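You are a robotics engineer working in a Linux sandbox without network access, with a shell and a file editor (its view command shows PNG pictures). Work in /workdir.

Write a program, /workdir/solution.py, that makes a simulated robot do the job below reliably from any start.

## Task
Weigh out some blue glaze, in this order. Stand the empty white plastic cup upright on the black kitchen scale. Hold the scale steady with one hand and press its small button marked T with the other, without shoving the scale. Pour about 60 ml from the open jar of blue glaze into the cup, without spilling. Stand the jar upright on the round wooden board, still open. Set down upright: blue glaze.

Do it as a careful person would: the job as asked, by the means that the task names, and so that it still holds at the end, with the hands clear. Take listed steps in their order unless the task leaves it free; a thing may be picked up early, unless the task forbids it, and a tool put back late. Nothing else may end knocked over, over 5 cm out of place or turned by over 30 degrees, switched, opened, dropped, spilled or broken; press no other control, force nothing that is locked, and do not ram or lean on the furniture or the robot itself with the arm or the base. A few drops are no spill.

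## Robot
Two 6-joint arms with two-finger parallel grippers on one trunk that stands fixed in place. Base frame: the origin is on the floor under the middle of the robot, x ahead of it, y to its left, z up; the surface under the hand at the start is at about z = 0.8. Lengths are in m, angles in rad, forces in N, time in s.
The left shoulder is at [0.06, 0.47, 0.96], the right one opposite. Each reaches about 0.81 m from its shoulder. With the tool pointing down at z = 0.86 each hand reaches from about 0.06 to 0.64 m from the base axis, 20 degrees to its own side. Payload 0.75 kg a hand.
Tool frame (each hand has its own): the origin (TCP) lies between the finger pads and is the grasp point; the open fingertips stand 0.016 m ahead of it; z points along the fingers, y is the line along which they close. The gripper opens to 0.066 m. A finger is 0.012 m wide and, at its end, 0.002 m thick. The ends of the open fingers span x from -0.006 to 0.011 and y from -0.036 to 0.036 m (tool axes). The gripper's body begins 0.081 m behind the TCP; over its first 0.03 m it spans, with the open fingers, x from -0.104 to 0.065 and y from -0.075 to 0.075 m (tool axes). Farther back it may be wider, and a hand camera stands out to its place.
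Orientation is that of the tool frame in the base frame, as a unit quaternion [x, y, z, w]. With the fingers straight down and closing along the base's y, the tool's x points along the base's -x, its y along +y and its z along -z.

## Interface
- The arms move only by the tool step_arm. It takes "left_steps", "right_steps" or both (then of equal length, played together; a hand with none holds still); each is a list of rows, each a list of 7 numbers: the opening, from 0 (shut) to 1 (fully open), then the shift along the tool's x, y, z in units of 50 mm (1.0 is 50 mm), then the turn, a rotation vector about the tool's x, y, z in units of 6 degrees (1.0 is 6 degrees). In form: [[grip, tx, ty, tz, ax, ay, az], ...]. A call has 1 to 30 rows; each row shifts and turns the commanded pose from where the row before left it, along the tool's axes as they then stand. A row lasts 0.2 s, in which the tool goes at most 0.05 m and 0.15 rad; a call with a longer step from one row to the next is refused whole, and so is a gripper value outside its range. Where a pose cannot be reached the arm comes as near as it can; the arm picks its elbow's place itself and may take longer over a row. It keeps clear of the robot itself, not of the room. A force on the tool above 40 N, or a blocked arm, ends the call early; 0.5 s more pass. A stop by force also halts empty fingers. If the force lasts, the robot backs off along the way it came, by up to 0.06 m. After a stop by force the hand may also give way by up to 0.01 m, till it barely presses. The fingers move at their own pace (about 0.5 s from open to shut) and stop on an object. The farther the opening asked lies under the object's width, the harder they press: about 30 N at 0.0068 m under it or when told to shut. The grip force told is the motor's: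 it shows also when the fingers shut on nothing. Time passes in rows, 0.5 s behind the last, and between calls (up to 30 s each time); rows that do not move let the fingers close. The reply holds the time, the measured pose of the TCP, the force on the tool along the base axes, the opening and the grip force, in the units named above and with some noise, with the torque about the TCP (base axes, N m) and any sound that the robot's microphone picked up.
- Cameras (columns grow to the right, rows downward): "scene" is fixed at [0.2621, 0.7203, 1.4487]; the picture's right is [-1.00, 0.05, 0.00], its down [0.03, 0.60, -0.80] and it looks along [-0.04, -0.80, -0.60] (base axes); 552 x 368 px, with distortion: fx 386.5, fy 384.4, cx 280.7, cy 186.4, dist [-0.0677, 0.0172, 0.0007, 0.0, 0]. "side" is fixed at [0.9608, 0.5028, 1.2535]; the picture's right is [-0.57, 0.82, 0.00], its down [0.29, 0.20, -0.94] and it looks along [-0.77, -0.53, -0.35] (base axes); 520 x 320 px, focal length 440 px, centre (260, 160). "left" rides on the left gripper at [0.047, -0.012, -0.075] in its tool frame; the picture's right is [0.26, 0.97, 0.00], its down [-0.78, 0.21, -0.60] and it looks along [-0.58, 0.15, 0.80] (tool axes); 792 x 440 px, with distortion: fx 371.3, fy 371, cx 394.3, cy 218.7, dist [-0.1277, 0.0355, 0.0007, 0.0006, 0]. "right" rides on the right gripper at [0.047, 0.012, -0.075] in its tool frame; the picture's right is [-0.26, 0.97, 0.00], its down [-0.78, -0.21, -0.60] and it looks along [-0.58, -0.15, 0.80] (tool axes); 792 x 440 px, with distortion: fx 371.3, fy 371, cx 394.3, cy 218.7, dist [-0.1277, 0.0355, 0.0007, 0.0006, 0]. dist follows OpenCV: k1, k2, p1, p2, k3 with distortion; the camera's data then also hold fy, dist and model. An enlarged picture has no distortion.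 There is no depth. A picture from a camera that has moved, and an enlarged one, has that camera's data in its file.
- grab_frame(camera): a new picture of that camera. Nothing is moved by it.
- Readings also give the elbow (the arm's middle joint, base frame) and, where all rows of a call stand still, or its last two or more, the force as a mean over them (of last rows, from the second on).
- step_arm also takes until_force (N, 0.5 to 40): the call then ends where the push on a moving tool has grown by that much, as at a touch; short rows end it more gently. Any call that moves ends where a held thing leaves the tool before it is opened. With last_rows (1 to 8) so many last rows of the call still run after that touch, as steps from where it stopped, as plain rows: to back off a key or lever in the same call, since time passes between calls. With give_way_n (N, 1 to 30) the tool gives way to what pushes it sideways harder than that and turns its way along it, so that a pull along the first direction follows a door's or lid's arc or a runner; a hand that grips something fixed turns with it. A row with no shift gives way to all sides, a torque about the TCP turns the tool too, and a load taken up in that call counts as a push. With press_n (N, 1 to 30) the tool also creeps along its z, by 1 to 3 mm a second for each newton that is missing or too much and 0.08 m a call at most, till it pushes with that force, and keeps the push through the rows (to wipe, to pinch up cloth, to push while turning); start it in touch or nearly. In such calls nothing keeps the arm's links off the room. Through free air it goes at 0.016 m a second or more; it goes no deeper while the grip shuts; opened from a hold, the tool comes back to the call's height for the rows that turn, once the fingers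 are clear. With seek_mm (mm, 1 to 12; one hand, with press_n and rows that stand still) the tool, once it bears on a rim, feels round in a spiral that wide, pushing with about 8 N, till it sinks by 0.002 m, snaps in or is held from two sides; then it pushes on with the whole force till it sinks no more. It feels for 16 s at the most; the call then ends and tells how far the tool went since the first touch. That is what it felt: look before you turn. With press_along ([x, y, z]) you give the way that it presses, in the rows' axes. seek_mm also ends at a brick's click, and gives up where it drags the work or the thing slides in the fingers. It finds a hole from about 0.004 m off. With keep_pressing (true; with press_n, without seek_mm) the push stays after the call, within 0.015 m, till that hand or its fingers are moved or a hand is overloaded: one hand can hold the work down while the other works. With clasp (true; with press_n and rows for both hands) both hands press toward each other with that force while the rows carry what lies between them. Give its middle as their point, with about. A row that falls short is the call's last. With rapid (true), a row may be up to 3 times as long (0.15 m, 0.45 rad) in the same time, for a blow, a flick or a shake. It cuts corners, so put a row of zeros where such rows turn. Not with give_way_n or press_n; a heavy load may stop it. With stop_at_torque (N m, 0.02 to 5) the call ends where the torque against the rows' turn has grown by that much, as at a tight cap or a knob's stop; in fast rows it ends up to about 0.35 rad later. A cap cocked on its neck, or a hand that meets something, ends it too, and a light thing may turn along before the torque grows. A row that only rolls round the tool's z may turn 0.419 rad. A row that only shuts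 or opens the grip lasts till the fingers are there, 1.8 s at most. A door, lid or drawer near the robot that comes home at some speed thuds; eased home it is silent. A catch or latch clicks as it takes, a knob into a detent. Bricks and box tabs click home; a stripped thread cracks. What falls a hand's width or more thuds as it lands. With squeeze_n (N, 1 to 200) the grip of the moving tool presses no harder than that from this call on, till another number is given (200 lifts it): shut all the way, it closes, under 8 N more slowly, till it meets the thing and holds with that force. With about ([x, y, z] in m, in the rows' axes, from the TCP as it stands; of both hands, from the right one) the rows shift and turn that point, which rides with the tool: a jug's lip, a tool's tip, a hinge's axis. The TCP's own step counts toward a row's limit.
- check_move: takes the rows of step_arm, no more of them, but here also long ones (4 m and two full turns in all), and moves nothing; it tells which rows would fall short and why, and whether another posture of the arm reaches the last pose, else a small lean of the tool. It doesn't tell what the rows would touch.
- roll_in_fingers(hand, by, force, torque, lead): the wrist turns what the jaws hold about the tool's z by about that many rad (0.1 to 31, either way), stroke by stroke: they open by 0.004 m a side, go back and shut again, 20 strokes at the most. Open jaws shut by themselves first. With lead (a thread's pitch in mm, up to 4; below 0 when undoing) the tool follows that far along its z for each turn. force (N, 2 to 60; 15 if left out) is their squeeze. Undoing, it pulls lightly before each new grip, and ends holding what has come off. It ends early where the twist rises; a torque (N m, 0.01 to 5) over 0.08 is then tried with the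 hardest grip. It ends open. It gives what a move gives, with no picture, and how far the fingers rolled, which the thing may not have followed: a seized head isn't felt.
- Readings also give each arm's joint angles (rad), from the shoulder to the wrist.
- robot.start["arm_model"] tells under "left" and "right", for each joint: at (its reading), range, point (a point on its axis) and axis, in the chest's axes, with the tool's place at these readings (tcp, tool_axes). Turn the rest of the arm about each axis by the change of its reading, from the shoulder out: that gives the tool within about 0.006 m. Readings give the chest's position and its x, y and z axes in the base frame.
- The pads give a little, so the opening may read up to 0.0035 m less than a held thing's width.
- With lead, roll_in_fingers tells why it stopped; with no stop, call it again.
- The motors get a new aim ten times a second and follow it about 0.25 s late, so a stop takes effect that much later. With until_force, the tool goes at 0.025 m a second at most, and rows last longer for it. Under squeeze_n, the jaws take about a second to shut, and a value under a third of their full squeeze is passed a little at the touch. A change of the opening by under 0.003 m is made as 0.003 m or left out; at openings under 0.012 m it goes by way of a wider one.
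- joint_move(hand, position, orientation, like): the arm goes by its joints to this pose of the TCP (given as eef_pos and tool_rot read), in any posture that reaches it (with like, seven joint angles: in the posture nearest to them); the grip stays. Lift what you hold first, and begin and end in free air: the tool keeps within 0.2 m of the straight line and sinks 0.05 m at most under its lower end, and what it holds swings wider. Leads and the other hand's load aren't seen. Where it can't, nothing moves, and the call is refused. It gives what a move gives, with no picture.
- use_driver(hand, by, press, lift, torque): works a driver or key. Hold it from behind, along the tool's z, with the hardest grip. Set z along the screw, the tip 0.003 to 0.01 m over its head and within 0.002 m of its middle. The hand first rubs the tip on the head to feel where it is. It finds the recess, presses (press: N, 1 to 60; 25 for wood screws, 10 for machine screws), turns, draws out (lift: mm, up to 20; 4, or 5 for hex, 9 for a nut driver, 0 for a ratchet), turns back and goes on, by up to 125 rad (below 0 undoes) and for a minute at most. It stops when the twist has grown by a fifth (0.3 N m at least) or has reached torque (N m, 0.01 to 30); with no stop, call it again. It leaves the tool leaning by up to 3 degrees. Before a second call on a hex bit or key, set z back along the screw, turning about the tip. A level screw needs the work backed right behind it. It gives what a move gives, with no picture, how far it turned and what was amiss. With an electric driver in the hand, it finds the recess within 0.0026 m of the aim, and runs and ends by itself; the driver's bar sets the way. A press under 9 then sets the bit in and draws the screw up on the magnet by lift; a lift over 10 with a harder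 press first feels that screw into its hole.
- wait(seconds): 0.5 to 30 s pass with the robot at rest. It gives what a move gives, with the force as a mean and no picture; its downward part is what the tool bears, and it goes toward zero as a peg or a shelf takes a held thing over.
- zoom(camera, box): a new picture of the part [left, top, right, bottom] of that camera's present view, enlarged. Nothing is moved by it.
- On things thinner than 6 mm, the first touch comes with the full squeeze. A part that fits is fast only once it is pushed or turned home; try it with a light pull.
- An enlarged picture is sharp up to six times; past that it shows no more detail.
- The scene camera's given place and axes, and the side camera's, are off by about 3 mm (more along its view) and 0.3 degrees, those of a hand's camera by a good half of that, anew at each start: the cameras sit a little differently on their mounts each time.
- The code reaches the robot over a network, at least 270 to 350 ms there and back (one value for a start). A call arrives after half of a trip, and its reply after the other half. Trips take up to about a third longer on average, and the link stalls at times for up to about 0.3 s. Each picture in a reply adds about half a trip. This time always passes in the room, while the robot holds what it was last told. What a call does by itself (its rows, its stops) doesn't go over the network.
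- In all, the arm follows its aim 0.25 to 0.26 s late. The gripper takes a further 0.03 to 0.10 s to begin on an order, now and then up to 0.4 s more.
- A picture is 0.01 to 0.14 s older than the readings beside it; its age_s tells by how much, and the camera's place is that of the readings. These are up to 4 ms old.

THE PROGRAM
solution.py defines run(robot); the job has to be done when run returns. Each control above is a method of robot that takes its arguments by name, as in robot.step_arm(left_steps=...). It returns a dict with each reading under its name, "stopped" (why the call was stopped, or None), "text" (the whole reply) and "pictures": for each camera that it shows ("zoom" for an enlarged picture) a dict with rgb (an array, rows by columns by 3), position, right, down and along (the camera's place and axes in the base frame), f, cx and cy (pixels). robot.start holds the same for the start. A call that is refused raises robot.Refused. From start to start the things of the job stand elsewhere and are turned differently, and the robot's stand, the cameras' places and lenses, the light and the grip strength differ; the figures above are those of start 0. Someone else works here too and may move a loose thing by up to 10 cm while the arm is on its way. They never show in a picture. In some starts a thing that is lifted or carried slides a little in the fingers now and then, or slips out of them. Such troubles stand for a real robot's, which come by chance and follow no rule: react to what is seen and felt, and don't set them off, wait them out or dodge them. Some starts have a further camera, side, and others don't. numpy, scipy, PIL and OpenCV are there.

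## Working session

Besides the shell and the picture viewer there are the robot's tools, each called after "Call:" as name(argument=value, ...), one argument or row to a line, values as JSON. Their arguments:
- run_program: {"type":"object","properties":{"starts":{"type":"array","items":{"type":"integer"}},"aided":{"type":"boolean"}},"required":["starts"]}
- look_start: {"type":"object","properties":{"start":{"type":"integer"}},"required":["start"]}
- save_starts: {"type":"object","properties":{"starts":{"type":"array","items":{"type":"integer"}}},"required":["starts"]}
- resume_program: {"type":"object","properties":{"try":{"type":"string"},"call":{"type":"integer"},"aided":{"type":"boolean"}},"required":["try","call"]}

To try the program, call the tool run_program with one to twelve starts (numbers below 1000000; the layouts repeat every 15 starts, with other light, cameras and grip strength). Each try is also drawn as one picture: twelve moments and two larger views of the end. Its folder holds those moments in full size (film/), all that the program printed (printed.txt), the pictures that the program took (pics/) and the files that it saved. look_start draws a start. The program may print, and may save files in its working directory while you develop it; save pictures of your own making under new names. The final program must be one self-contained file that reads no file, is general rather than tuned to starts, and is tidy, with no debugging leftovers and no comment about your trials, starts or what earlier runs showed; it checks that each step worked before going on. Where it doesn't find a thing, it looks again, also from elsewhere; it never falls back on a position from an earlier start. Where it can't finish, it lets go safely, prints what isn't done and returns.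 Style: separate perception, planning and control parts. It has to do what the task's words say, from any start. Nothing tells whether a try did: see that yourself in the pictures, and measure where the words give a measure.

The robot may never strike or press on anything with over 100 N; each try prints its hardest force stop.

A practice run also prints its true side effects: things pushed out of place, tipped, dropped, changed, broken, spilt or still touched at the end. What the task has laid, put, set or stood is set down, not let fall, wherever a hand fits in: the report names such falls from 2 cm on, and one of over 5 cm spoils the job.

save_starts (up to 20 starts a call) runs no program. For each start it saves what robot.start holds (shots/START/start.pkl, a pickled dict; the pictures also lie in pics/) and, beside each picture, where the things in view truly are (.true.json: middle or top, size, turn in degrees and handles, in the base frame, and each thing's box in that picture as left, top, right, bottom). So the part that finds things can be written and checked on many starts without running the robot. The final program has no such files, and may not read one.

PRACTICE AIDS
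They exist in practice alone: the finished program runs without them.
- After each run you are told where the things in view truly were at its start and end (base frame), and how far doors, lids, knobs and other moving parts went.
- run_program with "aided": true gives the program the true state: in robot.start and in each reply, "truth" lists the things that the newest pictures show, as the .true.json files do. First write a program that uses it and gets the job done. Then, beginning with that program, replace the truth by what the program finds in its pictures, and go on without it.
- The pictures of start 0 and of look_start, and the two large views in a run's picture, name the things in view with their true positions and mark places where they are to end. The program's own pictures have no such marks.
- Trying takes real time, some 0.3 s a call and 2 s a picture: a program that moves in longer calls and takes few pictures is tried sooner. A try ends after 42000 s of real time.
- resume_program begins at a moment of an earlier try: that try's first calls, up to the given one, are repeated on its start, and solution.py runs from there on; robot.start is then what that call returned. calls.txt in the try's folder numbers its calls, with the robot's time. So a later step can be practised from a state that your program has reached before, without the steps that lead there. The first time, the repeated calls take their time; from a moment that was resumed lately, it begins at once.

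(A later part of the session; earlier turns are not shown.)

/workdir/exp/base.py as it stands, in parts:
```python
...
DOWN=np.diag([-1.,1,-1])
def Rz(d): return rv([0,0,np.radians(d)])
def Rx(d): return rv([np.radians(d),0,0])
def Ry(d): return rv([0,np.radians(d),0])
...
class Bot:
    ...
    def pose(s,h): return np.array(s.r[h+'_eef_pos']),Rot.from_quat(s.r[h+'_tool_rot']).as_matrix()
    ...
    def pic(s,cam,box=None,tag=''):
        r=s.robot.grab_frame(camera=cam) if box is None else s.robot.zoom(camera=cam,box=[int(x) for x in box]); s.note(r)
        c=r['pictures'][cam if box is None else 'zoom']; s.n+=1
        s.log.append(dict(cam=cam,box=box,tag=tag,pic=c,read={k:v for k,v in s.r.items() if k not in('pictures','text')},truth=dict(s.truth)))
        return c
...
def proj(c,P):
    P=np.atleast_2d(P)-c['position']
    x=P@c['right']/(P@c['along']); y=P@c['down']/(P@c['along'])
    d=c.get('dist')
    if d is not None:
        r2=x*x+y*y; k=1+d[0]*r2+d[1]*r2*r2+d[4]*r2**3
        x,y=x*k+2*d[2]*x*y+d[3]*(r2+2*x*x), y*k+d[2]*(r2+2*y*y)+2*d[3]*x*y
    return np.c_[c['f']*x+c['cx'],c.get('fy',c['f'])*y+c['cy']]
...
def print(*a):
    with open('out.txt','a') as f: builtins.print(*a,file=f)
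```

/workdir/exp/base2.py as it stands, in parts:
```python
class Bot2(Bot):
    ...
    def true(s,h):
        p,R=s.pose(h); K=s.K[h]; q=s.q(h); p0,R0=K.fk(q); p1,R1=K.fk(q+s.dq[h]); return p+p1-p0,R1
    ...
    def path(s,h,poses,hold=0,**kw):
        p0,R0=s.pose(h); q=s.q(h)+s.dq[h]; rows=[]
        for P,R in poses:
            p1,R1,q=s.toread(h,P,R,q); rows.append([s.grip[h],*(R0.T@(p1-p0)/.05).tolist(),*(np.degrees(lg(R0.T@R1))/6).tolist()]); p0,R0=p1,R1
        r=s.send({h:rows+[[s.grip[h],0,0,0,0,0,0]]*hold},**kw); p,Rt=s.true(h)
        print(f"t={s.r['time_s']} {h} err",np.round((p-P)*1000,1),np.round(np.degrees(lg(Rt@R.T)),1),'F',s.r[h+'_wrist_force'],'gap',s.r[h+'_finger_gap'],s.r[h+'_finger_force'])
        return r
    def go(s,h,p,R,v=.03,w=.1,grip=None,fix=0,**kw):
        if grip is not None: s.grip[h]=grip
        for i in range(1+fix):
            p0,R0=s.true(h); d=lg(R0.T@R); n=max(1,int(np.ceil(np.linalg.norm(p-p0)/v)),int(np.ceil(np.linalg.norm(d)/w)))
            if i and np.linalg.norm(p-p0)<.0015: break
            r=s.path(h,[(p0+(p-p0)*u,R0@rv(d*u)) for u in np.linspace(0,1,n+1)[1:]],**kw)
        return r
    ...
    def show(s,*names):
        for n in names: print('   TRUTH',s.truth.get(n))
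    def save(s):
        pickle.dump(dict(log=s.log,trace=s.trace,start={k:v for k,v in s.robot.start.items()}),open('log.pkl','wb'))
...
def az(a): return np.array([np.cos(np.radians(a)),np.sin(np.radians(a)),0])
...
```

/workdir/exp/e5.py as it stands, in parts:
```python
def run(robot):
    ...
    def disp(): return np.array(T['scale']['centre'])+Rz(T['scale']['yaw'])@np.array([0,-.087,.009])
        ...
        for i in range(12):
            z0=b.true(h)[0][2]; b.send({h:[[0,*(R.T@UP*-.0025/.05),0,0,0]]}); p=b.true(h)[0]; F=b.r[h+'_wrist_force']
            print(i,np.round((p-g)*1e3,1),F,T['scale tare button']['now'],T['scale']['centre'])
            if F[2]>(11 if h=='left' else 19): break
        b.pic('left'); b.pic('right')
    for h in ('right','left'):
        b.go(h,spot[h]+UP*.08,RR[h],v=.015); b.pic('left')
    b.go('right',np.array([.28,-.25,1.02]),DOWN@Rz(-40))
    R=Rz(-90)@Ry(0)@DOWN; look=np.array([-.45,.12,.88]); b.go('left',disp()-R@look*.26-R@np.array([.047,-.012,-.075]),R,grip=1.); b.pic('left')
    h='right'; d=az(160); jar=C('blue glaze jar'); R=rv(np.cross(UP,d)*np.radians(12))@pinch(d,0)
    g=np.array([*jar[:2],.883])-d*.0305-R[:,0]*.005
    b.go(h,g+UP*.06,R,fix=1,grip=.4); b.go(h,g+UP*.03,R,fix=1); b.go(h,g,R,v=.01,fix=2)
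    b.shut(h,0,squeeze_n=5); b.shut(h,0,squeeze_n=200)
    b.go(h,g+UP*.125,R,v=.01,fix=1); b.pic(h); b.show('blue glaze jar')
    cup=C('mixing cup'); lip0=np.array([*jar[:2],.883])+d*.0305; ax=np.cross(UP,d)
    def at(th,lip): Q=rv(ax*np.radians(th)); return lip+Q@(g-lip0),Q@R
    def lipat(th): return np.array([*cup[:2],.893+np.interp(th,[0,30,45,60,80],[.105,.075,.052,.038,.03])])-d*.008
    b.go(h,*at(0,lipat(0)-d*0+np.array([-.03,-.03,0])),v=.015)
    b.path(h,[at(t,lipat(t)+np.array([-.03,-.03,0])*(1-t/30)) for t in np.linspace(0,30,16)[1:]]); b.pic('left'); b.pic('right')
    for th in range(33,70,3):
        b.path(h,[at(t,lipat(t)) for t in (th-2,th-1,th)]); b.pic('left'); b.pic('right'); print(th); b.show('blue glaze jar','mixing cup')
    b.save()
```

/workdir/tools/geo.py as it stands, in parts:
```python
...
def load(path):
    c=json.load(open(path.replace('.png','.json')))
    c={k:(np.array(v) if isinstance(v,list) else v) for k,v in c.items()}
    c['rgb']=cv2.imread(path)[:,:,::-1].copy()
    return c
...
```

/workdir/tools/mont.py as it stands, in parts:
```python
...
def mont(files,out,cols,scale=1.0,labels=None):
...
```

```bash
cd /workdir; cat tools/geo.py tools/calfit.py tools/truths.py tools/mont.py; nproc; free -g
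```

```text
import json,cv2,numpy as np
def load(path):
    c=json.load(open(path.replace('.png','.json')))
    c={k:(np.array(v) if isinstance(v,list) else v) for k,v in c.items()}
    c['rgb']=cv2.imread(path)[:,:,::-1].copy()
    return c
def proj(c,P):
    P=np.atleast_2d(P)-c['position']
    x=P@c['right']/(P@c['along']); y=P@c['down']/(P@c['along'])
    d=c.get('dist')
    if d is not None:
        r2=x*x+y*y; k=1+d[0]*r2+d[1]*r2*r2+d[4]*r2**3
        x,y=x*k+2*d[2]*x*y+d[3]*(r2+2*x*x), y*k+d[2]*(r2+2*y*y)+2*d[3]*x*y
    return np.c_[c['f']*x+c['cx'],c.get('fy',c['f'])*y+c['cy']]
def circ(c,r,z,n=90):
    a=np.linspace(0,2*np.pi,n)
    return np.c_[c[0]+r*np.cos(a),c[1]+r*np.sin(a),np.full(n,z)]
def draw(im,uv,col,s=1):
    cv2.polylines(im,[np.round(((uv+.5)*s-.5)*16).astype(np.int32)],False,col,1,cv2.LINE_AA,4)
exec(open('exp/base.py').read()); del print
import glob
from scipy.optimize import least_squares
from scipy.ndimage import map_coordinates
import sys; sys.path.insert(0,'tools'); from mont import mont
def rrect(w,h,r,cx=0,cy=0,step=.004):
    P=[];N=[]
    for k,(sx,sy) in enumerate([(1,1),(-1,1),(-1,-1),(1,-1)]):
        for a in np.linspace(k*np.pi/2,(k+1)*np.pi/2,max(int(r*1.57/step),0)+2)[1:-1]:
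            P.append([sx*(w/2-r)+r*np.cos(a),sy*(h/2-r)+r*np.sin(a)]);N.append([np.cos(a),np.sin(a)])
    m=max(r,.002)
    for s in(1,-1):
        for t in np.arange(-w/2+m,w/2-m,step): P.append([t,s*h/2]);N.append([0,s])
        for t in np.arange(-h/2+m,h/2-m,step): P.append([s*w/2,t]);N.append([s,0])
    return np.array(P)+[cx,cy],np.array(N,float)
def place(P,N,c,yaw,z):
    R=Rz(yaw)[:2,:2]; return np.c_[P@R.T+c[:2],np.full(len(P),z)],np.c_[N@R.T,np.zeros(len(P))]
def ring(c,r,z,n=40):
    a=np.linspace(0,2*np.pi,n,endpoint=False); N=np.c_[np.cos(a),np.sin(a),0*a]; return N*r+[c[0],c[1],z],N
def moved(c,x,piv):
    Q=rv(x[:3]); d=dict(c)
    for k in('right','down','along'): d[k]=Q@c[k]
    d['position']=piv+Q@(c['position']-piv)+x[3:]; return d
res=[];ims=[]
for run in sys.argv[1:]:
  D=pickle.load(open(run+'/log.pkl','rb')); L=[l for l in D['log'] if l['tag']=='cal']
  for h in('left','right'):
    Ls=[l for l in L if l['cam']==h]
    mx=np.max([l['pic']['rgb'].min(2) for l in Ls],0); std=np.sort([cv2.blur(l['pic']['rgb'].mean(2),(5,5)) for l in Ls],0)[-1]
    fm=(std<125); fm[:95]=0; fm=cv2.dilate(cv2.morphologyEx(fm.astype(np.uint8),cv2.MORPH_OPEN,np.ones((9,9))),np.ones((11,11)))
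    for l in Ls:
        c=l['pic']; T=l['truth']; sc=np.array(T['scale']['centre']); yaw=T['scale']['yaw']
        A=[place(*rrect(.17,.22,.018),sc,yaw,.8165),place(*rrect(.0607,.025,0,0,-.087,.002),sc,yaw,.8182),ring(T['wooden bat']['centre'],.115,.808,90)]
        sg=np.concatenate([np.full(len(a[0]),s) for a,s in zip(A,(1,-1,1))]); P=np.vstack([a[0] for a in A]); N=np.vstack([a[1] for a in A])
        g=cv2.GaussianBlur(np.sqrt(c['rgb'][:,:,2].astype(np.float32)+5),(0,0),1)
        piv=np.array(l['read'][h+'_eef_pos'])
        def geo(x):
            d=moved(c,x,piv); uv=proj(d,P); T3=np.cross([0,0,1],N); t=proj(d,P+T3*1e-3)-uv; n=np.c_[t[:,1],-t[:,0]]; n/=np.linalg.norm(n,axis=1)[:,None]
            n*=np.sign(((proj(d,P+N*1e-3)-uv)*n).sum(1))[:,None]
            Pc=P-d['position']; ok=(uv[:,0]>4)&(uv[:,0]<787)&(uv[:,1]>4)&(uv[:,1]<435)&((Pc@d['along'])/np.linalg.norm(Pc,axis=1)>.55)
            ok[ok]=fm[uv[ok,1].astype(int),uv[ok,0].astype(int)]==0
            return uv,n,ok
        gb=cv2.GaussianBlur(g,(0,0),3); gx=cv2.Sobel(gb,cv2.CV_32F,1,0)/8; gy=cv2.Sobel(gb,cv2.CV_32F,0,1)/8
        def score(x):
            uv,n,ok=geo(x); i=uv[ok].astype(int); v=(gx[i[:,1],i[:,0]]*n[ok,0]+gy[i[:,1],i[:,0]]*n[ok,1])*sg[ok]
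            return np.tanh(v/.3).sum()
        rng=np.random.default_rng(0); mu=np.zeros(6); sd=np.r_[[.06]*3,[.005]*3]
        for it in range(7):
            X=mu+sd*rng.normal(size=(500 if it<1 else 150,6)); s=np.array([score(x) for x in X]); B=X[np.argsort(-s)[:10]]; mu=B[0]*.5+B.mean(0)*.5 if it else B[0]; sd=np.maximum(B.std(0)*.5+sd*.35,1e-3)
        x=mu
        for W in(10,6,4,3,3):
            uv,n,ok=geo(x); ts=np.arange(-W,W+.01,.25); S=uv[ok,None]+n[ok,None]*ts[None,:,None]
            v=np.gradient(map_coordinates(g,[S[...,1],S[...,0]],order=1,mode='nearest'),axis=1)*4*sg[ok,None]; j=v.argmax(1); good=(v.max(1)>.4)&(j>0)&(j<len(ts)-1)
            tgt=S[np.arange(len(j)),j][good]; ix=np.where(ok)[0][good]; nn=n[ix]
            f=lambda x:np.r_[((proj(moved(c,x,piv),P[ix])-tgt)*nn).sum(1),x[:3]/.1,x[3:]/.02]
            o=least_squares(f,x,loss='cauchy',f_scale=.7); x=o.x
        cov=np.linalg.inv(o.jac.T@o.jac); sdv=np.sqrt(np.diag(cov))
        print(run[-8:],h,np.round(np.degrees(x[:3]),1),np.round(x[3:]*1e3,1),'n',len(ix),ok.sum(),'med',np.round(np.median(np.abs(o.fun)),2),'sd',np.round(np.degrees(sdv[:3]).max(),1),np.round(sdv[3:].max()*1e3,1))
        res.append(dict(run=run,h=h,x=x,cov=cov,read=l['read'],n=len(ix),frac=len(ix)/ok.sum(),start=D['start']['arm_model']))
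        im=c['rgb'][:,:,::-1].copy(); uv,n,ok=geo(x)
        for p in uv[ok]: cv2.circle(im,tuple(np.round(p).astype(int)),1,(0,0,255),-1)
        ims.append(im)
pickle.dump(res,open('/tmp/cal.pkl','wb')); mont(ims[:24],'view/a.png',4,.5)
import json,sys,glob,os,pickle
for s in sorted(int(x) for x in os.listdir('shots')):
    T={}
    for f in glob.glob(f'shots/{s}/pics/*.true.json'):
        for t in json.load(open(f))['things']: T[t['name']]=t
    st=pickle.load(open(f'shots/{s}/start.pkl','rb'))
    print(s, list(st['pictures']), st['left_eef_pos'], st['right_eef_pos'], st['chest position'], 'scene',st['pictures']['scene']['position'], st['pictures']['scene']['along'],st['pictures']['scene']['f'])
    for n in ['mixing cup','scale','scale pan','scale tare button','blue glaze jar','wooden bat']:
        t=T.get(n)
        if t: print('    ',n,t.get('centre',t.get('top')),t.get('size'),t.get('yaw'),t.get('foot_top_z'))
    print('    others',[(n,T[n].get('centre')) for n in T if n not in ['mixing cup','scale','scale pan','scale tare button','blue glaze jar','wooden bat']])
import sys,cv2,numpy as np
def mont(files,out,cols,scale=1.0,labels=None):
    ims=[cv2.imread(f) if isinstance(f,str) else f for f in files]
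    ims=[cv2.resize(i,None,fx=scale,fy=scale,interpolation=cv2.INTER_AREA if scale<1 else cv2.INTER_CUBIC) for i in ims]
    h=max(i.shape[0] for i in ims); w=max(i.shape[1] for i in ims)
    rows=(len(ims)+cols-1)//cols
    M=np.zeros((rows*h,cols*w,3),np.uint8)
    for k,i in enumerate(ims):
        r,c=divmod(k,cols); M[r*h:r*h+i.shape[0],c*w:c*w+i.shape[1]]=i
        lab=labels[k] if labels else (files[k][-40:] if isinstance(files[k],str) else str(k))
        cv2.putText(M,lab,(c*w+3,r*h+14),0,0.45,(0,255,255),1)
    cv2.imwrite(out,M)
if __name__=='__main__':
    mont(sys.argv[4:],sys.argv[1],int(sys.argv[2]),float(sys.argv[3]))
2
               total        used        free      shared  buff/cache   available
Mem:               3           0           3           0           0           3
Swap:              0           0           0
```

```bash
cd /workdir; python3 tools/mont.py view/a.png 4 0.9 $(for i in 0 1 2 3 4 5 6 7 8 9 10 11 12 13 14 15; do echo shots/$i/pics/*scene.png; done); python3 tools/truths.py | grep -v others | cut -c1-230 | head -110; tail -30 runs/010_start2/calls.txt | cut -c1-150
```

```text
0 ['scene', 'right', 'left', 'side'] [0.2725, 0.1003, 1.0809] [0.2704, -0.1045, 1.1155] [0.0, -0.0, 0.9601] scene [0.2621 0.7203 1.4487] [-0.0417 -0.8005 -0.5979] 386.5
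     mixing cup [0.329, 0.288, 0.838] [0.08, 0.078, 0.075] 23.0 [0.8, 0.875]
     scale [0.384, -0.018, 0.809] [0.17, 0.22, 0.018] 91.0 [0.8, 0.818]
     scale pan [0.366, -0.018, 0.818] [0.146, 0.14] 91.0 None
     scale tare button [0.469, 0.039, 0.819] None None None
     blue glaze jar [0.428, -0.179, 0.841] [0.076, 0.076, 0.083] -179.0 [0.8, 0.883]
     wooden bat [0.359, -0.376, 0.804] [0.23, 0.23, 0.008] -176.0 [0.8, 0.808]
1 ['scene', 'right', 'left', 'side'] [0.3159, 0.1616, 1.0816] [0.2754, -0.0908, 1.0805] [-0.0001, -0.0002, 0.9601] scene [ 0.9707 -0.7323  1.7659] [-0.541   0.4703 -0.6972] 468.1
     mixing cup [0.306, 0.221, 0.838] [0.08, 0.078, 0.075] -114.0 [0.8, 0.875]
     scale [0.351, -0.007, 0.809] [0.17, 0.22, 0.018] 87.0 [0.8, 0.818]
     scale pan [0.333, -0.006, 0.818] [0.146, 0.14] 87.0 None
     scale tare button [0.44, 0.043, 0.819] None None None
     blue glaze jar [0.408, -0.151, 0.841] [0.076, 0.076, 0.083] 179.0 [0.8, 0.883]
     wooden bat [0.375, -0.326, 0.804] [0.23, 0.23, 0.008] 89.0 [0.8, 0.808]
2 ['scene', 'right', 'left', 'side'] [0.2833, 0.063, 1.0801] [0.3028, -0.1832, 1.0816] [-0.0, -0.0002, 0.9598] scene [ 0.8169 -0.1212  1.6689] [-0.5881 -0.0023 -0.8088] 468.1
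     mixing cup [0.297, 0.18, 0.838] [0.08, 0.078, 0.075] -114.0 [0.8, 0.875]
     scale [0.373, -0.032, 0.809] [0.17, 0.22, 0.018] -91.0 [0.8, 0.818]
     scale pan [0.391, -0.032, 0.818] [0.146, 0.14] -91.0 None
     scale tare button [0.286, -0.085, 0.819] None None None
     blue glaze jar [0.304, -0.183, 0.841] [0.076, 0.076, 0.083] 85.0 [0.8, 0.883]
     wooden bat [0.375, -0.36, 0.804] [0.23, 0.23, 0.008] -90.0 [0.8, 0.808]
3 ['scene', 'right', 'left', 'side'] [0.2746, 0.0947, 1.0809] [0.261, -0.1261, 1.081] [-0.0001, 0.0001, 0.9599] scene [0.7354 0.294  1.57  ] [-0.5384 -0.4057 -0.7386] 468.1
     mixing cup [0.367, 0.182, 0.838] [0.08, 0.078, 0.075] 111.0 [0.8, 0.875]
     scale [0.323, -0.003, 0.809] [0.17, 0.22, 0.018] -74.0 [0.8, 0.818]
     scale pan [0.34, 0.002, 0.818] [0.146, 0.14] -74.0 None
     scale tare button [0.255, -0.079, 0.819] None None None
     blue glaze jar [0.374, -0.186, 0.841] [0.076, 0.076, 0.083] -94.0 [0.8, 0.883]
     wooden bat [0.325, -0.36, 0.804] [0.23, 0.23, 0.008] -90.0 [0.8, 0.808]
4 ['scene', 'right', 'left', 'side'] [0.2745, 0.0941, 1.0809] [0.315, -0.1607, 1.0812] [-0.0001, 0.0, 0.9599] scene [ 0.8257 -1.0368  1.5458] [-0.4673  0.6966 -0.5443] 468.1
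     mixing cup [0.301, 0.17, 0.838] [0.08, 0.078, 0.075] 102.0 [0.8, 0.875]
     scale [0.341, -0.028, 0.809] [0.17, 0.22, 0.018] 90.0 [0.8, 0.818]
     scale pan [0.323, -0.028, 0.818] [0.146, 0.14] 90.0 None
     scale tare button [0.427, 0.028, 0.819] None None None
     blue glaze jar [0.257, -0.173, 0.841] [0.076, 0.076, 0.083] -6.0 [0.8, 0.883]
     wooden bat [0.325, -0.36, 0.804] [0.23, 0.23, 0.008] -90.0 [0.8, 0.808]
5 ['scene', 'right', 'left', 'side'] [0.2745, 0.0942, 1.1039] [0.26, -0.1284, 1.0816] [-0.0, 0.0001, 0.96] scene [ 0.6705 -0.6369  1.6098] [-0.4202  0.4664 -0.7784] 319.6
     mixing cup [0.288, 0.227, 0.838] [0.08, 0.078, 0.075] 9.0 [0.8, 0.875]
     scale [0.346, 0.011, 0.809] [0.17, 0.22, 0.018] 66.0 [0.8, 0.818]
     scale pan [0.33, 0.018, 0.818] [0.146, 0.14] 66.0 None
     scale tare button [0.447, 0.027, 0.819] None None None
     blue glaze jar [0.438, -0.181, 0.841] [0.076, 0.076, 0.083] 72.0 [0.8, 0.883]
     wooden bat [0.359, -0.38, 0.804] [0.23, 0.23, 0.008] -83.0 [0.8, 0.808]
6 ['scene', 'right', 'left', 'side'] [0.2787, 0.0821, 1.0799] [0.2673, -0.1104, 1.0806] [-0.0001, -0.0002, 0.9599] scene [ 0.8474 -0.5854  1.4567] [-0.6001  0.4597 -0.6547] 390.4
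     mixing cup [0.325, 0.232, 0.838] [0.08, 0.078, 0.075] -90.0 [0.8, 0.875]
     scale [0.334, 0.015, 0.809] [0.17, 0.22, 0.018] -91.0 [0.8, 0.818]
     scale pan [0.352, 0.015, 0.818] [0.146, 0.14] -91.0 None
     scale tare button [0.247, -0.039, 0.819] None None None
     blue glaze jar [0.253, -0.143, 0.841] [0.076, 0.076, 0.083] 33.0 [0.8, 0.883]
     wooden bat [0.326, -0.389, 0.804] [0.23, 0.23, 0.008] 2.0 [0.8, 0.808]
7 ['scene', 'right', 'left', 'side'] [0.2694, 0.108, 1.0804] [0.293, -0.1995, 1.1347] [0.0001, 0.0001, 0.96] scene [ 0.6148 -0.5638  1.6515] [-0.3955  0.4108 -0.8215] 327.3
     mixing cup [0.279, 0.168, 0.838] [0.08, 0.078, 0.075] -167.0 [0.8, 0.875]
     scale [0.315, 0.006, 0.809] [0.17, 0.22, 0.018] -98.0 [0.8, 0.818]
     scale pan [0.333, 0.004, 0.818] [0.146, 0.14] -98.0 None
     scale tare button [0.223, -0.037, 0.819] None None None
     blue glaze jar [0.389, -0.171, 0.841] [0.076, 0.076, 0.083] -25.0 [0.8, 0.883]
     wooden bat [0.323, -0.376, 0.804] [0.23, 0.23, 0.008] 90.0 [0.8, 0.808]
8 ['scene', 'right', 'left', 'side'] [0.2661, 0.1163, 1.1033] [0.2641, -0.1206, 1.0815] [0.0, 0.0001, 0.96] scene [0.8261 0.1322 1.6039] [-0.6421 -0.2701 -0.7175] 445.9
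     mixing cup [0.326, 0.206, 0.838] [0.08, 0.078, 0.075] -89.0 [0.8, 0.875]
     scale [0.288, -0.007, 0.809] [0.17, 0.22, 0.018] 177.0 [0.8, 0.818]
     scale pan [0.287, -0.025, 0.818] [0.146, 0.14] 177.0 None
     scale tare button [0.237, 0.081, 0.819] None None None
     blue glaze jar [0.388, -0.212, 0.841] [0.076, 0.076, 0.083] -30.0 [0.8, 0.883]
     wooden bat [0.325, -0.41, 0.804] [0.23, 0.23, 0.008] -90.0 [0.8, 0.808]
9 ['scene', 'right', 'left', 'side'] [0.2706, 0.1048, 1.0815] [0.262, -0.1239, 1.0813] [-0.0001, -0.0, 0.96] scene [ 0.8712 -0.8857  1.6409] [-0.5059  0.604  -0.6158] 468.1
     mixing cup [0.305, 0.233, 0.838] [0.08, 0.078, 0.075] -141.0 [0.8, 0.875]
     scale [0.34, 0.05, 0.809] [0.17, 0.22, 0.018] -90.0 [0.8, 0.818]
     scale pan [0.358, 0.05, 0.818] [0.146, 0.14] -90.0 None
     scale tare button [0.254, -0.005, 0.819] None None None
     blue glaze jar [0.241, -0.123, 0.841] [0.076, 0.076, 0.083] 116.0 [0.8, 0.883]
     wooden bat [0.325, -0.31, 0.804] [0.23, 0.23, 0.008] -90.0 [0.8, 0.808]
10 ['scene', 'right', 'left', 'side'] [0.2839, 0.0587, 1.0807] [0.3535, -0.2236, 1.0815] [0.0001, 0.0001, 0.96] scene [0.5494 0.2822 1.6879] [-0.3595 -0.421  -0.8328] 422.3
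     mixing cup [0.342, 0.152, 0.838] [0.08, 0.078, 0.075] 54.0 [0.8, 0.875]
     scale [0.329, -0.045, 0.809] [0.17, 0.22, 0.018] -169.0 [0.8, 0.818]
     scale pan [0.332, -0.063, 0.818] [0.146, 0.14] -169.0 None
     scale tare button [0.259, 0.03, 0.819] None None None
     blue glaze jar [0.294, -0.239, 0.841] [0.076, 0.076, 0.083] 85.0 [0.8, 0.883]
     wooden bat [0.336, -0.421, 0.804] [0.23, 0.23, 0.008] 179.0 [0.8, 0.808]
11 ['scene', 'right', 'left', 'side'] [0.2804, 0.0747, 1.08] [0.3015, -0.1855, 1.1227] [-0.0, -0.0001, 0.96] scene [ 0.8513 -0.1362  1.6902] [-0.581   0.0331 -0.8132] 468.1
     mixing cup [0.362, 0.224, 0.838] [0.08, 0.078, 0.075] -32.0 [0.8, 0.875]
     scale [0.358, -0.007, 0.809] [0.17, 0.22, 0.018] -84.0 [0.8, 0.818]
     scale pan [0.376, -0.005, 0.818] [0.146, 0.14] -84.0 None
     scale tare button [0.279, -0.071, 0.819] None None None
     blue glaze jar [0.437, -0.178, 0.841] [0.076, 0.076, 0.083] -52.0 [0.8, 0.883]
     wooden bat [0.367, -0.385, 0.804] [0.23, 0.23, 0.008] 86.0 [0.8, 0.808]
12 ['scene', 'right', 'left', 'side'] [0.2679, 0.1111, 1.1019] [0.3072, -0.1776, 1.0817] [0.0, -0.0001, 0.96] scene [0.7547 0.3872 1.4769] [-0.5798 -0.5315 -0.6175] 468.1
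     mixing cup [0.338, 0.174, 0.838] [0.08, 0.078, 0.075] 154.0 [0.8, 0.875]
     scale [0.33, 0.001, 0.809] [0.17, 0.22, 0.018] 94.0 [0.8, 0.818]
     scale pan [0.312, 0.0, 0.818] [0.146, 0.14] 94.0 None
     scale tare button [0.411, 0.062, 0.819] None None None
     blue glaze jar [0.392, -0.211, 0.841] [0.076, 0.076, 0.083] 29.0 [0.8, 0.883]
     wooden bat [0.325, -0.41, 0.804] [0.23, 0.23, 0.008] -90.0 [0.8, 0.808]
13 ['scene', 'right', 'left', 'side'] [0.2633, 0.1231, 1.0807] [0.2741, -0.0954, 1.1164] [-0.0001, -0.0, 0.9601] scene [0.6673 0.4094 1.6315] [-0.4607 -0.4328 -0.7749] 468.1
     mixing cup [0.325, 0.293, 0.838] [0.08, 0.078, 0.075] 37.0 [0.8, 0.875]
     scale [0.312, 0.038, 0.809] [0.17, 0.22, 0.018] -82.0 [0.8, 0.818]
     scale pan [0.33, 0.04, 0.818] [0.146, 0.14] -82.0 None
     scale tare button [0.234, -0.028, 0.819] None None None
     blue glaze jar [0.374, -0.136, 0.841] [0.076, 0.076, 0.083] 173.0 [0.8, 0.883]
     wooden bat [0.325, -0.31, 0.804] [0.23, 0.23, 0.008] -90.0 [0.8, 0.808]
14 ['scene', 'right', 'left', 'side'] [0.2646, 0.1197, 1.1016] [0.262, -0.1242, 1.0812] [-0.0001, 0.0002, 0.9601] scene [ 0.7254 -0.685   1.4463] [-0.4932  0.5684 -0.6586] 373.2
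     mixing cup [0.365, 0.198, 0.838] [0.08, 0.078, 0.075] -80.0 [0.8, 0.875]
     scale [0.34, 0.0, 0.809] [0.17, 0.22, 0.018] -90.0 [0.8, 0.818]
     scale pan [0.358, 0.0, 0.818] [0.146, 0.14] -90.0 None
     scale tare button [0.254, -0.055, 0.819] None None None
     blue glaze jar [0.332, -0.146, 0.841] [0.076, 0.076, 0.083] -72.0 [0.8, 0.883]
     wooden bat [0.325, -0.36, 0.804] [0.23, 0.23, 0.008] -90.0 [0.8, 0.808]
15 ['scene', 'right', 'left', 'side'] [0.267, 0.1144, 1.0816] [0.2651, -0.1167, 1.0817] [0.0, 0.0001, 0.9601] scene [0.9967 0.1783 1.5172] [-0.7408 -0.2701 -0.6151] 443.6
     mixing cup [0.329, 0.288, 0.838] [0.08, 0.078, 0.075] 23.0 [0.8, 0.875]
     scale [0.384, -0.018, 0.809] [0.17, 0.22, 0.018] 91.0 [0.8, 0.818]
     scale pan [0.366, -0.018, 0.818] [0.146, 0.14] 91.0 None
     scale tare button [0.469, 0.039, 0.819] None None None
51 61.9 s grab_frame
52 64.0 s step_arm
53 64.3 s grab_frame
54 66.3 s step_arm
55 66.7 s grab_frame
56 69.3 s step_arm
57 73.5 s step_arm
58 73.9 s grab_frame
59 74.4 s grab_frame
60 76.6 s step_arm
61 77.6 s step_arm
62 78.9 s step_arm
63 79.9 s step_arm
64 81.4 s step_arm
65 84.3 s step_arm
66 85.9 s step_arm
67 89.4 s step_arm
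68 90.7 s step_arm
69 91.1 s grab_frame
70 91.6 s grab_frame
71 94.7 s step_arm
72 98.5 s step_arm
73 98.8 s grab_frame
74 99.4 s grab_frame
75 100.6 s step_arm
76 101.0 s grab_frame
77 101.5 s grab_frame
78 102.7 s step_arm
79 103.0 s grab_frame
80 103.5 s grab_frame
```

View /workdir/view/a.png

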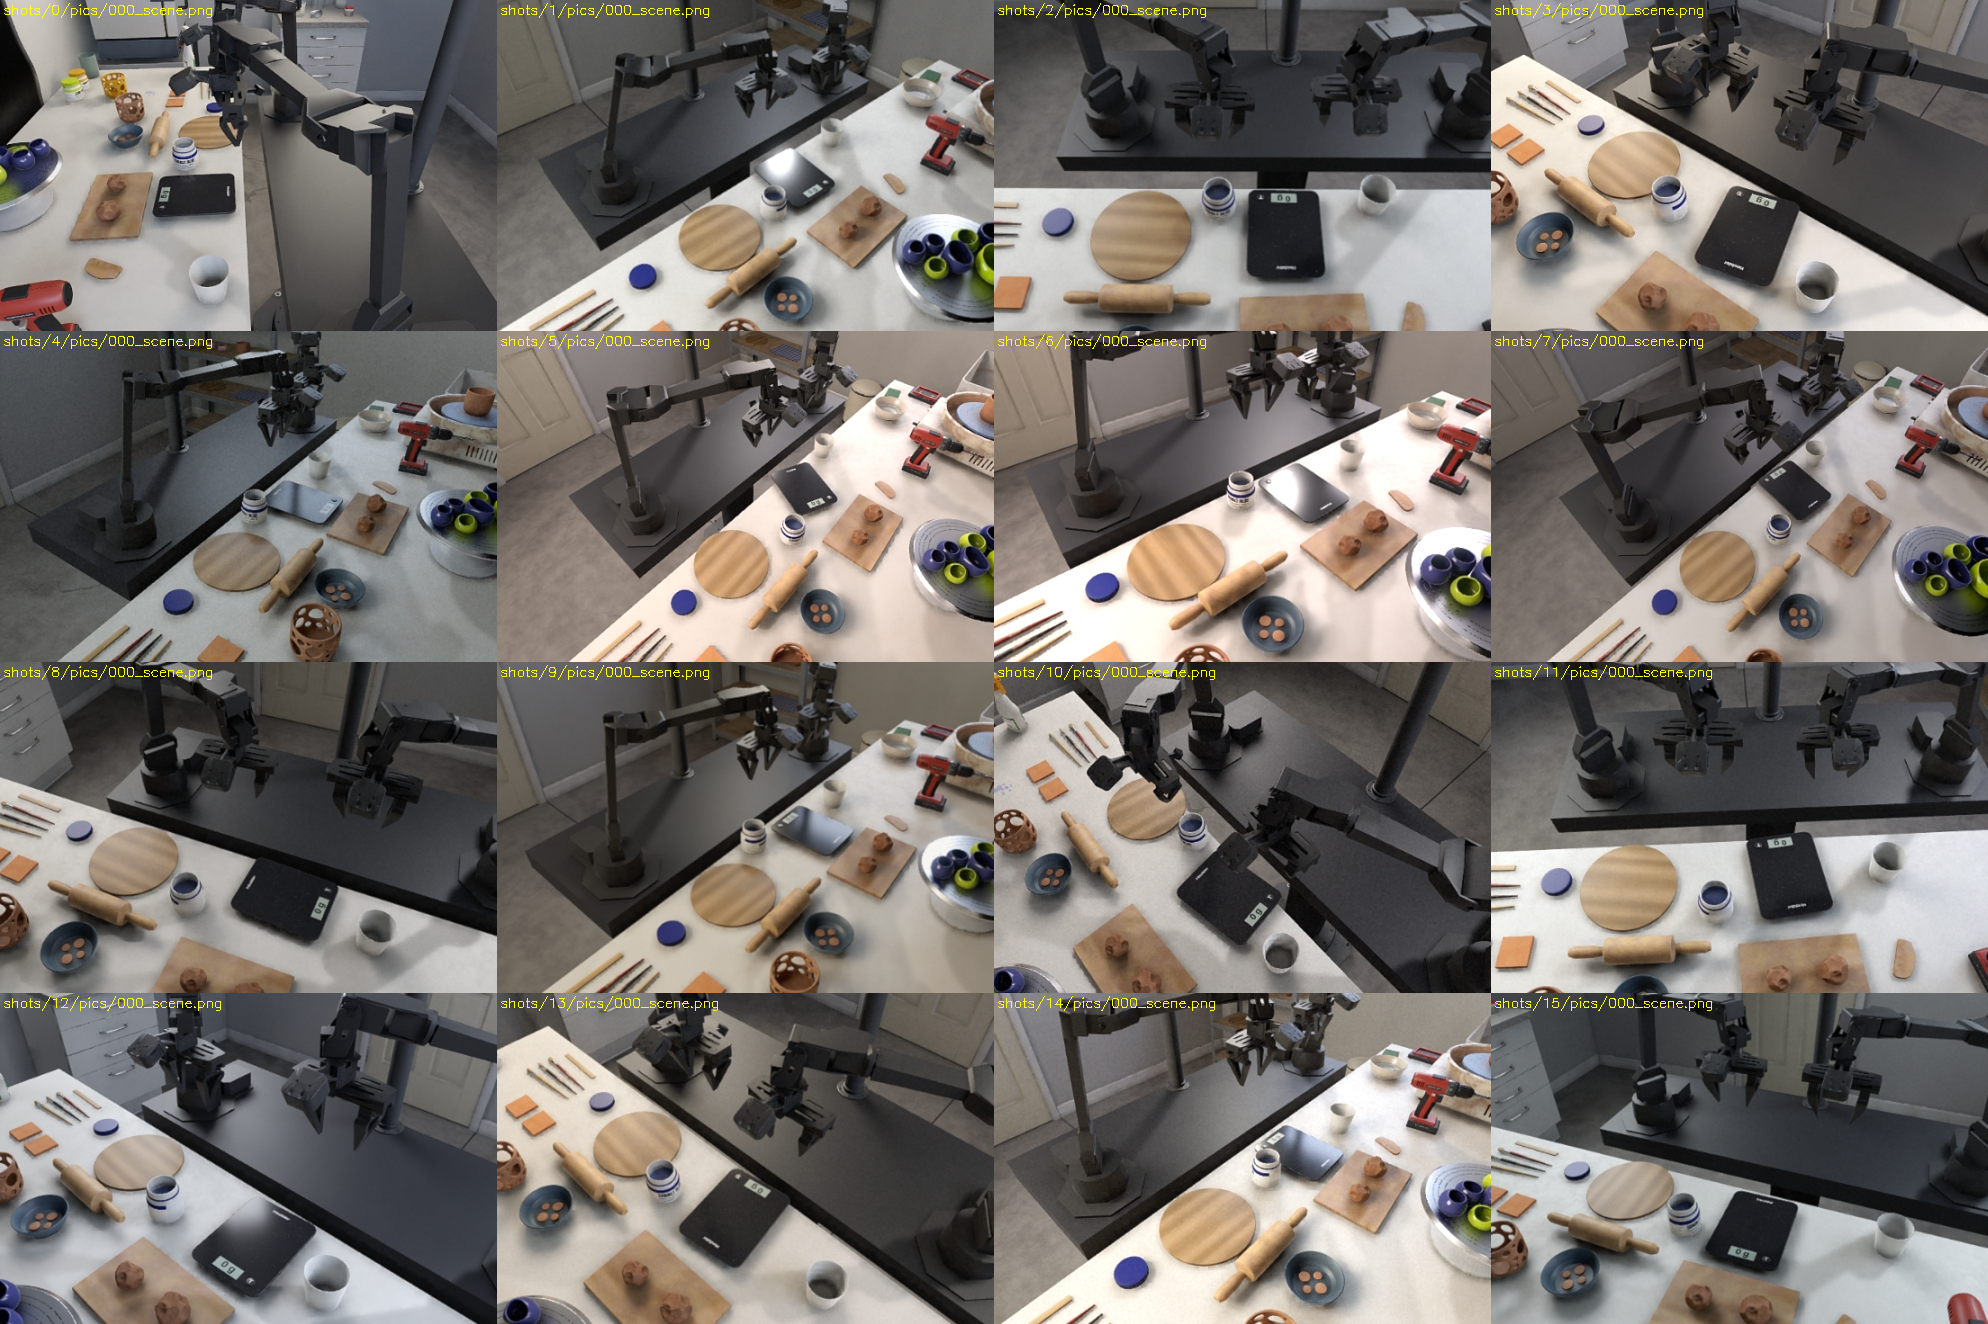

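```bash
cd /workdir; python3 - <<'E'
s=open('exp/e5.py').read()
a=s.index("    R=Rz(-90)@Ry(0)@DOWN; look"); b=s.index("    h='right'; d=az(160)")
s=s[:a]+"""    R=Rx(-35)@Rz(-90)@DOWN; look=np.array([-.45,.12,.88]); cam=disp()+np.array([-.02,.27,.27]); v=disp()-cam; v/=np.linalg.norm(v)
    Q=Rot.align_vectors([v],[R@look])[0].as_matrix(); R=Q@R
    b.go('left',cam-R@np.array([.047,-.012,-.075]),R,grip=1.); c=b.pic('left')
    def view():
        p,R=b.true('left'); p0,R0=b.pose('left'); c=b.pic('left',tag='full'); d=dict(c)
        for k in('right','down','along'): d[k]=R@R0.T@c[k]
        d['position']=p+R@R0.T@(c['position']-p0); return d
    cl=view()
    def zoom(P,k,tag):
        uv=proj(cl,P)[0]; b.pic('left',[uv[0]-k*1.8,uv[1]-k,uv[0]+k*1.8,uv[1]+k],tag)
"""+s[b:]
a=s.index("    for th in range(33,70,3):")
s=s[:a]+"""    for th in list(range(33,45,3))+list(range(44,72,2)):
        b.path(h,[at(t,lipat(t)) for t in (th-1,th)]); print(th,b.r['time_s'],b.truth['blue glaze jar'].get('tilt'));
        zoom(disp(),36,'d%d'%th); zoom(np.array([*cup[:2],.9]),90,'c%d'%th); zoom(disp(),36,'e%d'%th); b.pic('right',tag='r%d'%th); b.show('blue glaze jar','mixing cup'); b.save()
    b.path(h,[at(t,lipat(t)) for t in np.linspace(70,20,14)[1:]]); zoom(disp(),36,'dend'); zoom(np.array([*cup[:2],.86]),60,'cend')
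    b.save()
"""
open('exp/e6.py','w').write(s)
E
cat exp/base.py exp/base2.py exp/e6.py > solution.py
```

```text
(no output)
```

Call:
run_program(
  starts=[2],
  aided=true,
)

```text
start 2: the program ran to its end; ended at 164 s after 168 calls; force stops 0; side effects: glaze blue is still touched; picture: runs/011_start2/film.png
truly, at the start (base frame, m): mixing cup middle [0.297, 0.18, 0.838], turned -114.0 degrees; scale pan top [0.391, -0.032, 0.818], turned -91.0 degrees; scale middle [0.373, -0.032, 0.809], turned -91.0 degrees; scale tare button middle [0.286, -0.085, 0.819], slid to -0.0 (shut 0.0, open 0.002); blue glaze jar middle [0.304, -0.183, 0.841], turned 85.0 degrees; wooden bat middle [0.375, -0.36, 0.804], turned -90.0 degrees; rolling pin middle [0.535, -0.34, 0.828], turned -90.0 degrees; large ball of soft clay middle [0.6, 0.06, 0.834]; small ball of soft clay middle [0.61, -0.055, 0.831]; clay board middle [0.605, 0.0, 0.806], turned -88.0 degrees; wooden rib middle [0.58, 0.222, 0.803], turned -20.0 degrees; cut-out clay disc middle [0.63, -0.33, 0.809], turned -90.0 degrees
truly, at the end (base frame, m): mixing cup middle [0.379, -0.029, 0.856], turned -111.0 degrees; scale pan top [0.391, -0.032, 0.818], turned -91.0 degrees; scale middle [0.373, -0.032, 0.809], turned -91.0 degrees; scale tare button middle [0.286, -0.085, 0.819], slid to -0.0 (shut 0.0, open 0.002); blue glaze jar middle [0.444, -0.047, 0.947], turned 85.0 degrees; wooden bat middle [0.375, -0.36, 0.804], turned -90.0 degrees; small ball of soft clay middle [0.61, -0.055, 0.831]; large ball of soft clay middle [0.6, 0.06, 0.834]; clay board middle [0.605, 0.0, 0.806], turned -88.0 degrees; rolling pin middle [0.535, -0.34, 0.828], turned -90.0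 degrees; small round pot middle [0.799, -0.074, 0.946], turned -98.0 degrees; wooden rib middle [0.58, 0.222, 0.803], turned -20.0 degrees; small round pot middle [0.818, -0.023, 0.946], turned -98.0 degrees; scrap dish middle [0.65, -0.33, 0.818], turned -90.0 degrees; cut-out clay disc middle [0.65, -0.35, 0.809], turned -90.0 degrees; slant-mouthed pot middle [0.858, -0.069, 0.943], turned -98.0 degrees
truly, parts that move: scale tare button slides from 0 (shut) to 2 (open) mm: -0 at the start, -0 to 2 on the way, -0 at the end
```

```bash
cd /workdir; tail -75 runs/011_start2/out.txt | cut -c1-220; cat > tools/lm.py <<'E'
import sys,pickle,re; sys.path.insert(0,'tools'); from mont import mont
run,pat,cols,sc=sys.argv[1:5]
L=[l for l in pickle.load(open(f'runs/{run}/log.pkl','rb'))['log'] if re.fullmatch(pat,l['tag'])]
mont([l['pic']['rgb'][:,:,::-1].copy() for l in L],sys.argv[5] if len(sys.argv)>5 else 'view/a.png',int(cols),float(sc),[l['tag']+' '+str(l['read']['time_s']) for l in L])
E
python3 tools/lm.py 011_start2 '[cde].*' 9 .28
```

```text
t=95.0 right err [-0.7 -0.6 15.7] [ 1.3 -0.8 -0.2] F [-14.6, -15.8, -8.2] gap 0.0033 23.1
t=98.8 right err [1.  0.  1.2] [ 0.4  0.4 -0.1] F [-6.8, -11.3, -1.1] gap 0.0033 23.8
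t=101.2 right err [ 0.9  1.6 -3.3] [-0.2 -0.  -0.1] F [5.0, 7.5, 2.4] gap 0.0033 23.4
33 101.2 34
   TRUTH {'name': 'blue glaze jar', 'centre': [0.449, -0.048, 0.941], 'size': [0.076, 0.076, 0.083], 'yaw': 83.0, 'tilt': 34, 'foot_top_z': [0.88, 1.001]}
   TRUTH {'name': 'mixing cup', 'centre': [0.392, -0.032, 0.856], 'size': [0.08, 0.078, 0.075], 'yaw': -113.0, 'tilt': 0, 'foot_top_z': [0.818, 0.893]}
t=104.4 right err [ 0.6 -0.1 -7.4] [-0.6  0.4 -0.2] F [8.7, 14.6, 0.5] gap 0.0033 23.2
36 104.4 37
   TRUTH {'name': 'blue glaze jar', 'centre': [0.449, -0.05, 0.935], 'size': [0.076, 0.076, 0.083], 'yaw': 83.0, 'tilt': 37, 'foot_top_z': [0.873, 0.996]}
   TRUTH {'name': 'mixing cup', 'centre': [0.392, -0.032, 0.856], 'size': [0.08, 0.078, 0.075], 'yaw': -113.0, 'tilt': 0, 'foot_top_z': [0.818, 0.893]}
t=107.8 right err [ 0.3 -0.1 -9.3] [-0.9  0.7  0.2] F [12.5, 22.3, -1.3] gap 0.0033 23.0
39 107.8 40
   TRUTH {'name': 'blue glaze jar', 'centre': [0.449, -0.05, 0.932], 'size': [0.076, 0.076, 0.083], 'yaw': 83.0, 'tilt': 40, 'foot_top_z': [0.869, 0.994]}
   TRUTH {'name': 'mixing cup', 'centre': [0.392, -0.032, 0.856], 'size': [0.08, 0.078, 0.075], 'yaw': -113.0, 'tilt': 0, 'foot_top_z': [0.818, 0.893]}
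t=111.1 right err [-0.6  1.  -0.9] [-0.1 -0.3 -0. ] F [12.0, 21.2, -2.6] gap 0.0033 23.1
42 111.1 43
   TRUTH {'name': 'blue glaze jar', 'centre': [0.449, -0.049, 0.937], 'size': [0.076, 0.076, 0.083], 'yaw': 82.0, 'tilt': 43, 'foot_top_z': [0.874, 0.999]}
   TRUTH {'name': 'mixing cup', 'centre': [0.392, -0.032, 0.856], 'size': [0.08, 0.078, 0.075], 'yaw': -113.0, 'tilt': 0, 'foot_top_z': [0.818, 0.893]}
t=114.4 right err [ 0.5 -1.2 -1.5] [-0.1  0.  -0. ] F [12.9, 23.9, -3.0] gap 0.0033 22.7
44 114.4 45
   TRUTH {'name': 'blue glaze jar', 'centre': [0.45, -0.051, 0.936], 'size': [0.076, 0.076, 0.083], 'yaw': 82.0, 'tilt': 45, 'foot_top_z': [0.873, 0.998]}
   TRUTH {'name': 'mixing cup', 'centre': [0.392, -0.032, 0.856], 'size': [0.08, 0.078, 0.075], 'yaw': -113.0, 'tilt': 0, 'foot_top_z': [0.818, 0.893]}
t=117.6 right err [-0.3  0.5  5.4] [0.3 0.1 0.2] F [3.3, 4.6, -4.6] gap 0.0033 23.1
46 117.6 47
   TRUTH {'name': 'blue glaze jar', 'centre': [0.449, -0.049, 0.942], 'size': [0.076, 0.076, 0.083], 'yaw': 82.0, 'tilt': 47, 'foot_top_z': [0.879, 1.004]}
   TRUTH {'name': 'mixing cup', 'centre': [0.392, -0.032, 0.856], 'size': [0.08, 0.078, 0.075], 'yaw': -113.0, 'tilt': 0, 'foot_top_z': [0.818, 0.893]}
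t=120.9 right err [-0.4  0.3  9.1] [ 1.2 -0.5 -0.4] F [6.0, 10.6, 0.5] gap 0.0033 22.9
48 120.9 49
   TRUTH {'name': 'blue glaze jar', 'centre': [0.45, -0.049, 0.944], 'size': [0.076, 0.076, 0.083], 'yaw': 81.0, 'tilt': 49, 'foot_top_z': [0.882, 1.007]}
   TRUTH {'name': 'mixing cup', 'centre': [0.392, -0.032, 0.856], 'size': [0.08, 0.078, 0.075], 'yaw': -113.0, 'tilt': 0, 'foot_top_z': [0.818, 0.893]}
t=124.3 right err [ 0.3 -1.5  7. ] [ 0.6 -0.3  0. ] F [1.9, -0.3, 2.1] gap 0.0033 22.6
50 124.3 51
   TRUTH {'name': 'blue glaze jar', 'centre': [0.45, -0.051, 0.943], 'size': [0.076, 0.076, 0.083], 'yaw': 81.0, 'tilt': 51, 'foot_top_z': [0.88, 1.005]}
   TRUTH {'name': 'mixing cup', 'centre': [0.392, -0.032, 0.856], 'size': [0.08, 0.078, 0.075], 'yaw': -113.0, 'tilt': 0, 'foot_top_z': [0.818, 0.893]}
t=127.7 right err [0.2 0.  0.1] [ 0.1  0.3 -0.1] F [-2.2, -8.4, 0.6] gap 0.0033 23.1
52 127.7 52
   TRUTH {'name': 'blue glaze jar', 'centre': [0.45, -0.05, 0.935], 'size': [0.076, 0.076, 0.083], 'yaw': 80.0, 'tilt': 53, 'foot_top_z': [0.873, 0.998]}
   TRUTH {'name': 'mixing cup', 'centre': [0.392, -0.032, 0.856], 'size': [0.08, 0.078, 0.075], 'yaw': -113.0, 'tilt': 0, 'foot_top_z': [0.818, 0.893]}
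t=131.0 right err [0.2 1.  1.7] [ 0.3 -0.3 -0.2] F [2.4, 3.5, 3.2] gap 0.0033 23.3
54 131.0 55
   TRUTH {'name': 'blue glaze jar', 'centre': [0.45, -0.049, 0.936], 'size': [0.076, 0.076, 0.083], 'yaw': 80.0, 'tilt': 55, 'foot_top_z': [0.874, 0.998]}
   TRUTH {'name': 'mixing cup', 'centre': [0.392, -0.032, 0.856], 'size': [0.08, 0.078, 0.075], 'yaw': -113.0, 'tilt': 0, 'foot_top_z': [0.818, 0.893]}
t=134.3 right err [ 0.3 -1.  -0.6] [-0.1  0.3  0.2] F [1.1, 0.9, 1.7] gap 0.0033 22.6
56 134.3 57
   TRUTH {'name': 'blue glaze jar', 'centre': [0.449, -0.052, 0.934], 'size': [0.076, 0.076, 0.083], 'yaw': 79.0, 'tilt': 57, 'foot_top_z': [0.872, 0.996]}
   TRUTH {'name': 'mixing cup', 'centre': [0.392, -0.032, 0.856], 'size': [0.08, 0.078, 0.075], 'yaw': -113.0, 'tilt': 0, 'foot_top_z': [0.818, 0.893]}
t=137.6 right err [ 0.4 -0.1  0.7] [ 0.1 -0.   0. ] F [0.7, -0.8, 2.7] gap 0.0033 22.8
58 137.6 59
   TRUTH {'name': 'blue glaze jar', 'centre': [0.449, -0.05, 0.935], 'size': [0.076, 0.076, 0.083], 'yaw': 79.0, 'tilt': 59, 'foot_top_z': [0.873, 0.996]}
   TRUTH {'name': 'mixing cup', 'centre': [0.392, -0.032, 0.856], 'size': [0.08, 0.078, 0.075], 'yaw': -113.0, 'tilt': 0, 'foot_top_z': [0.818, 0.893]}
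t=140.9 right err [-0.   0.6 -0.1] [ 0.   0.  -0.1] F [1.9, 1.0, 3.4] gap 0.0033 22.7
60 140.9 61
   TRUTH {'name': 'blue glaze jar', 'centre': [0.449, -0.05, 0.934], 'size': [0.076, 0.076, 0.083], 'yaw': 78.0, 'tilt': 61, 'foot_top_z': [0.873, 0.995]}
   TRUTH {'name': 'mixing cup', 'centre': [0.392, -0.032, 0.856], 'size': [0.08, 0.078, 0.075], 'yaw': -113.0, 'tilt': 0, 'foot_top_z': [0.818, 0.893]}
t=144.3 right err [-0.4 -0.2 -1.4] [-0.2 -0.1  0.2] F [2.6, 4.5, 2.1] gap 0.0033 22.6
62 144.3 63
   TRUTH {'name': 'blue glaze jar', 'centre': [0.449, -0.05, 0.934], 'size': [0.076, 0.076, 0.083], 'yaw': 78.0, 'tilt': 63, 'foot_top_z': [0.873, 0.994]}
   TRUTH {'name': 'mixing cup', 'centre': [0.392, -0.032, 0.856], 'size': [0.08, 0.078, 0.075], 'yaw': -113.0, 'tilt': 0, 'foot_top_z': [0.818, 0.893]}
t=147.6 right err [-0.2 -1.7 -1.7] [-0.7  0.2 -0.4] F [-6.7, -19.0, 0.4] gap 0.0032 23.3
64 147.6 65
   TRUTH {'name': 'blue glaze jar', 'centre': [0.448, -0.052, 0.935], 'size': [0.076, 0.076, 0.083], 'yaw': 77.0, 'tilt': 65, 'foot_top_z': [0.874, 0.995]}
   TRUTH {'name': 'mixing cup', 'centre': [0.392, -0.032, 0.856], 'size': [0.08, 0.078, 0.075], 'yaw': -113.0, 'tilt': 0, 'foot_top_z': [0.818, 0.893]}
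t=150.9 right err [1.3 1.2 4.1] [ 0.7 -0.1  0. ] F [0.4, -1.9, 2.5] gap 0.0032 23.0
66 150.9 67
   TRUTH {'name': 'blue glaze jar', 'centre': [0.449, -0.048, 0.94], 'size': [0.076, 0.076, 0.083], 'yaw': 77.0, 'tilt': 67, 'foot_top_z': [0.881, 1.0]}
   TRUTH {'name': 'mixing cup', 'centre': [0.392, -0.032, 0.856], 'size': [0.08, 0.078, 0.075], 'yaw': -113.0, 'tilt': 0, 'foot_top_z': [0.818, 0.893]}
t=154.3 right err [-0.6  0.4 -0.7] [-0.2 -0.1 -0.2] F [-0.2, -2.7, 2.4] gap 0.0032 23.3
68 154.3 69
   TRUTH {'name': 'blue glaze jar', 'centre': [0.447, -0.05, 0.937], 'size': [0.076, 0.076, 0.083], 'yaw': 76.0, 'tilt': 69, 'foot_top_z': [0.878, 0.996]}
   TRUTH {'name': 'mixing cup', 'centre': [0.392, -0.032, 0.856], 'size': [0.08, 0.078, 0.075], 'yaw': -113.0, 'tilt': 0, 'foot_top_z': [0.818, 0.893]}
t=157.7 right err [-0.2 -0.5 -0.1] [-0.1  0.   0.1] F [-0.5, -5.1, 2.4] gap 0.0032 22.8
70 157.7 71
   TRUTH {'name': 'blue glaze jar', 'centre': [0.447, -0.05, 0.938], 'size': [0.076, 0.076, 0.083], 'yaw': 76.0, 'tilt': 71, 'foot_top_z': [0.88, 0.996]}
   TRUTH {'name': 'mixing cup', 'centre': [0.392, -0.032, 0.856], 'size': [0.08, 0.078, 0.075], 'yaw': -113.0, 'tilt': 0, 'foot_top_z': [0.818, 0.893]}
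t=163.2 right err [-2.1  0.9 -1.6] [-0.5 -0.9  0.4] F [-13.6, -20.6, -7.7] gap 0.0031 22.9
```

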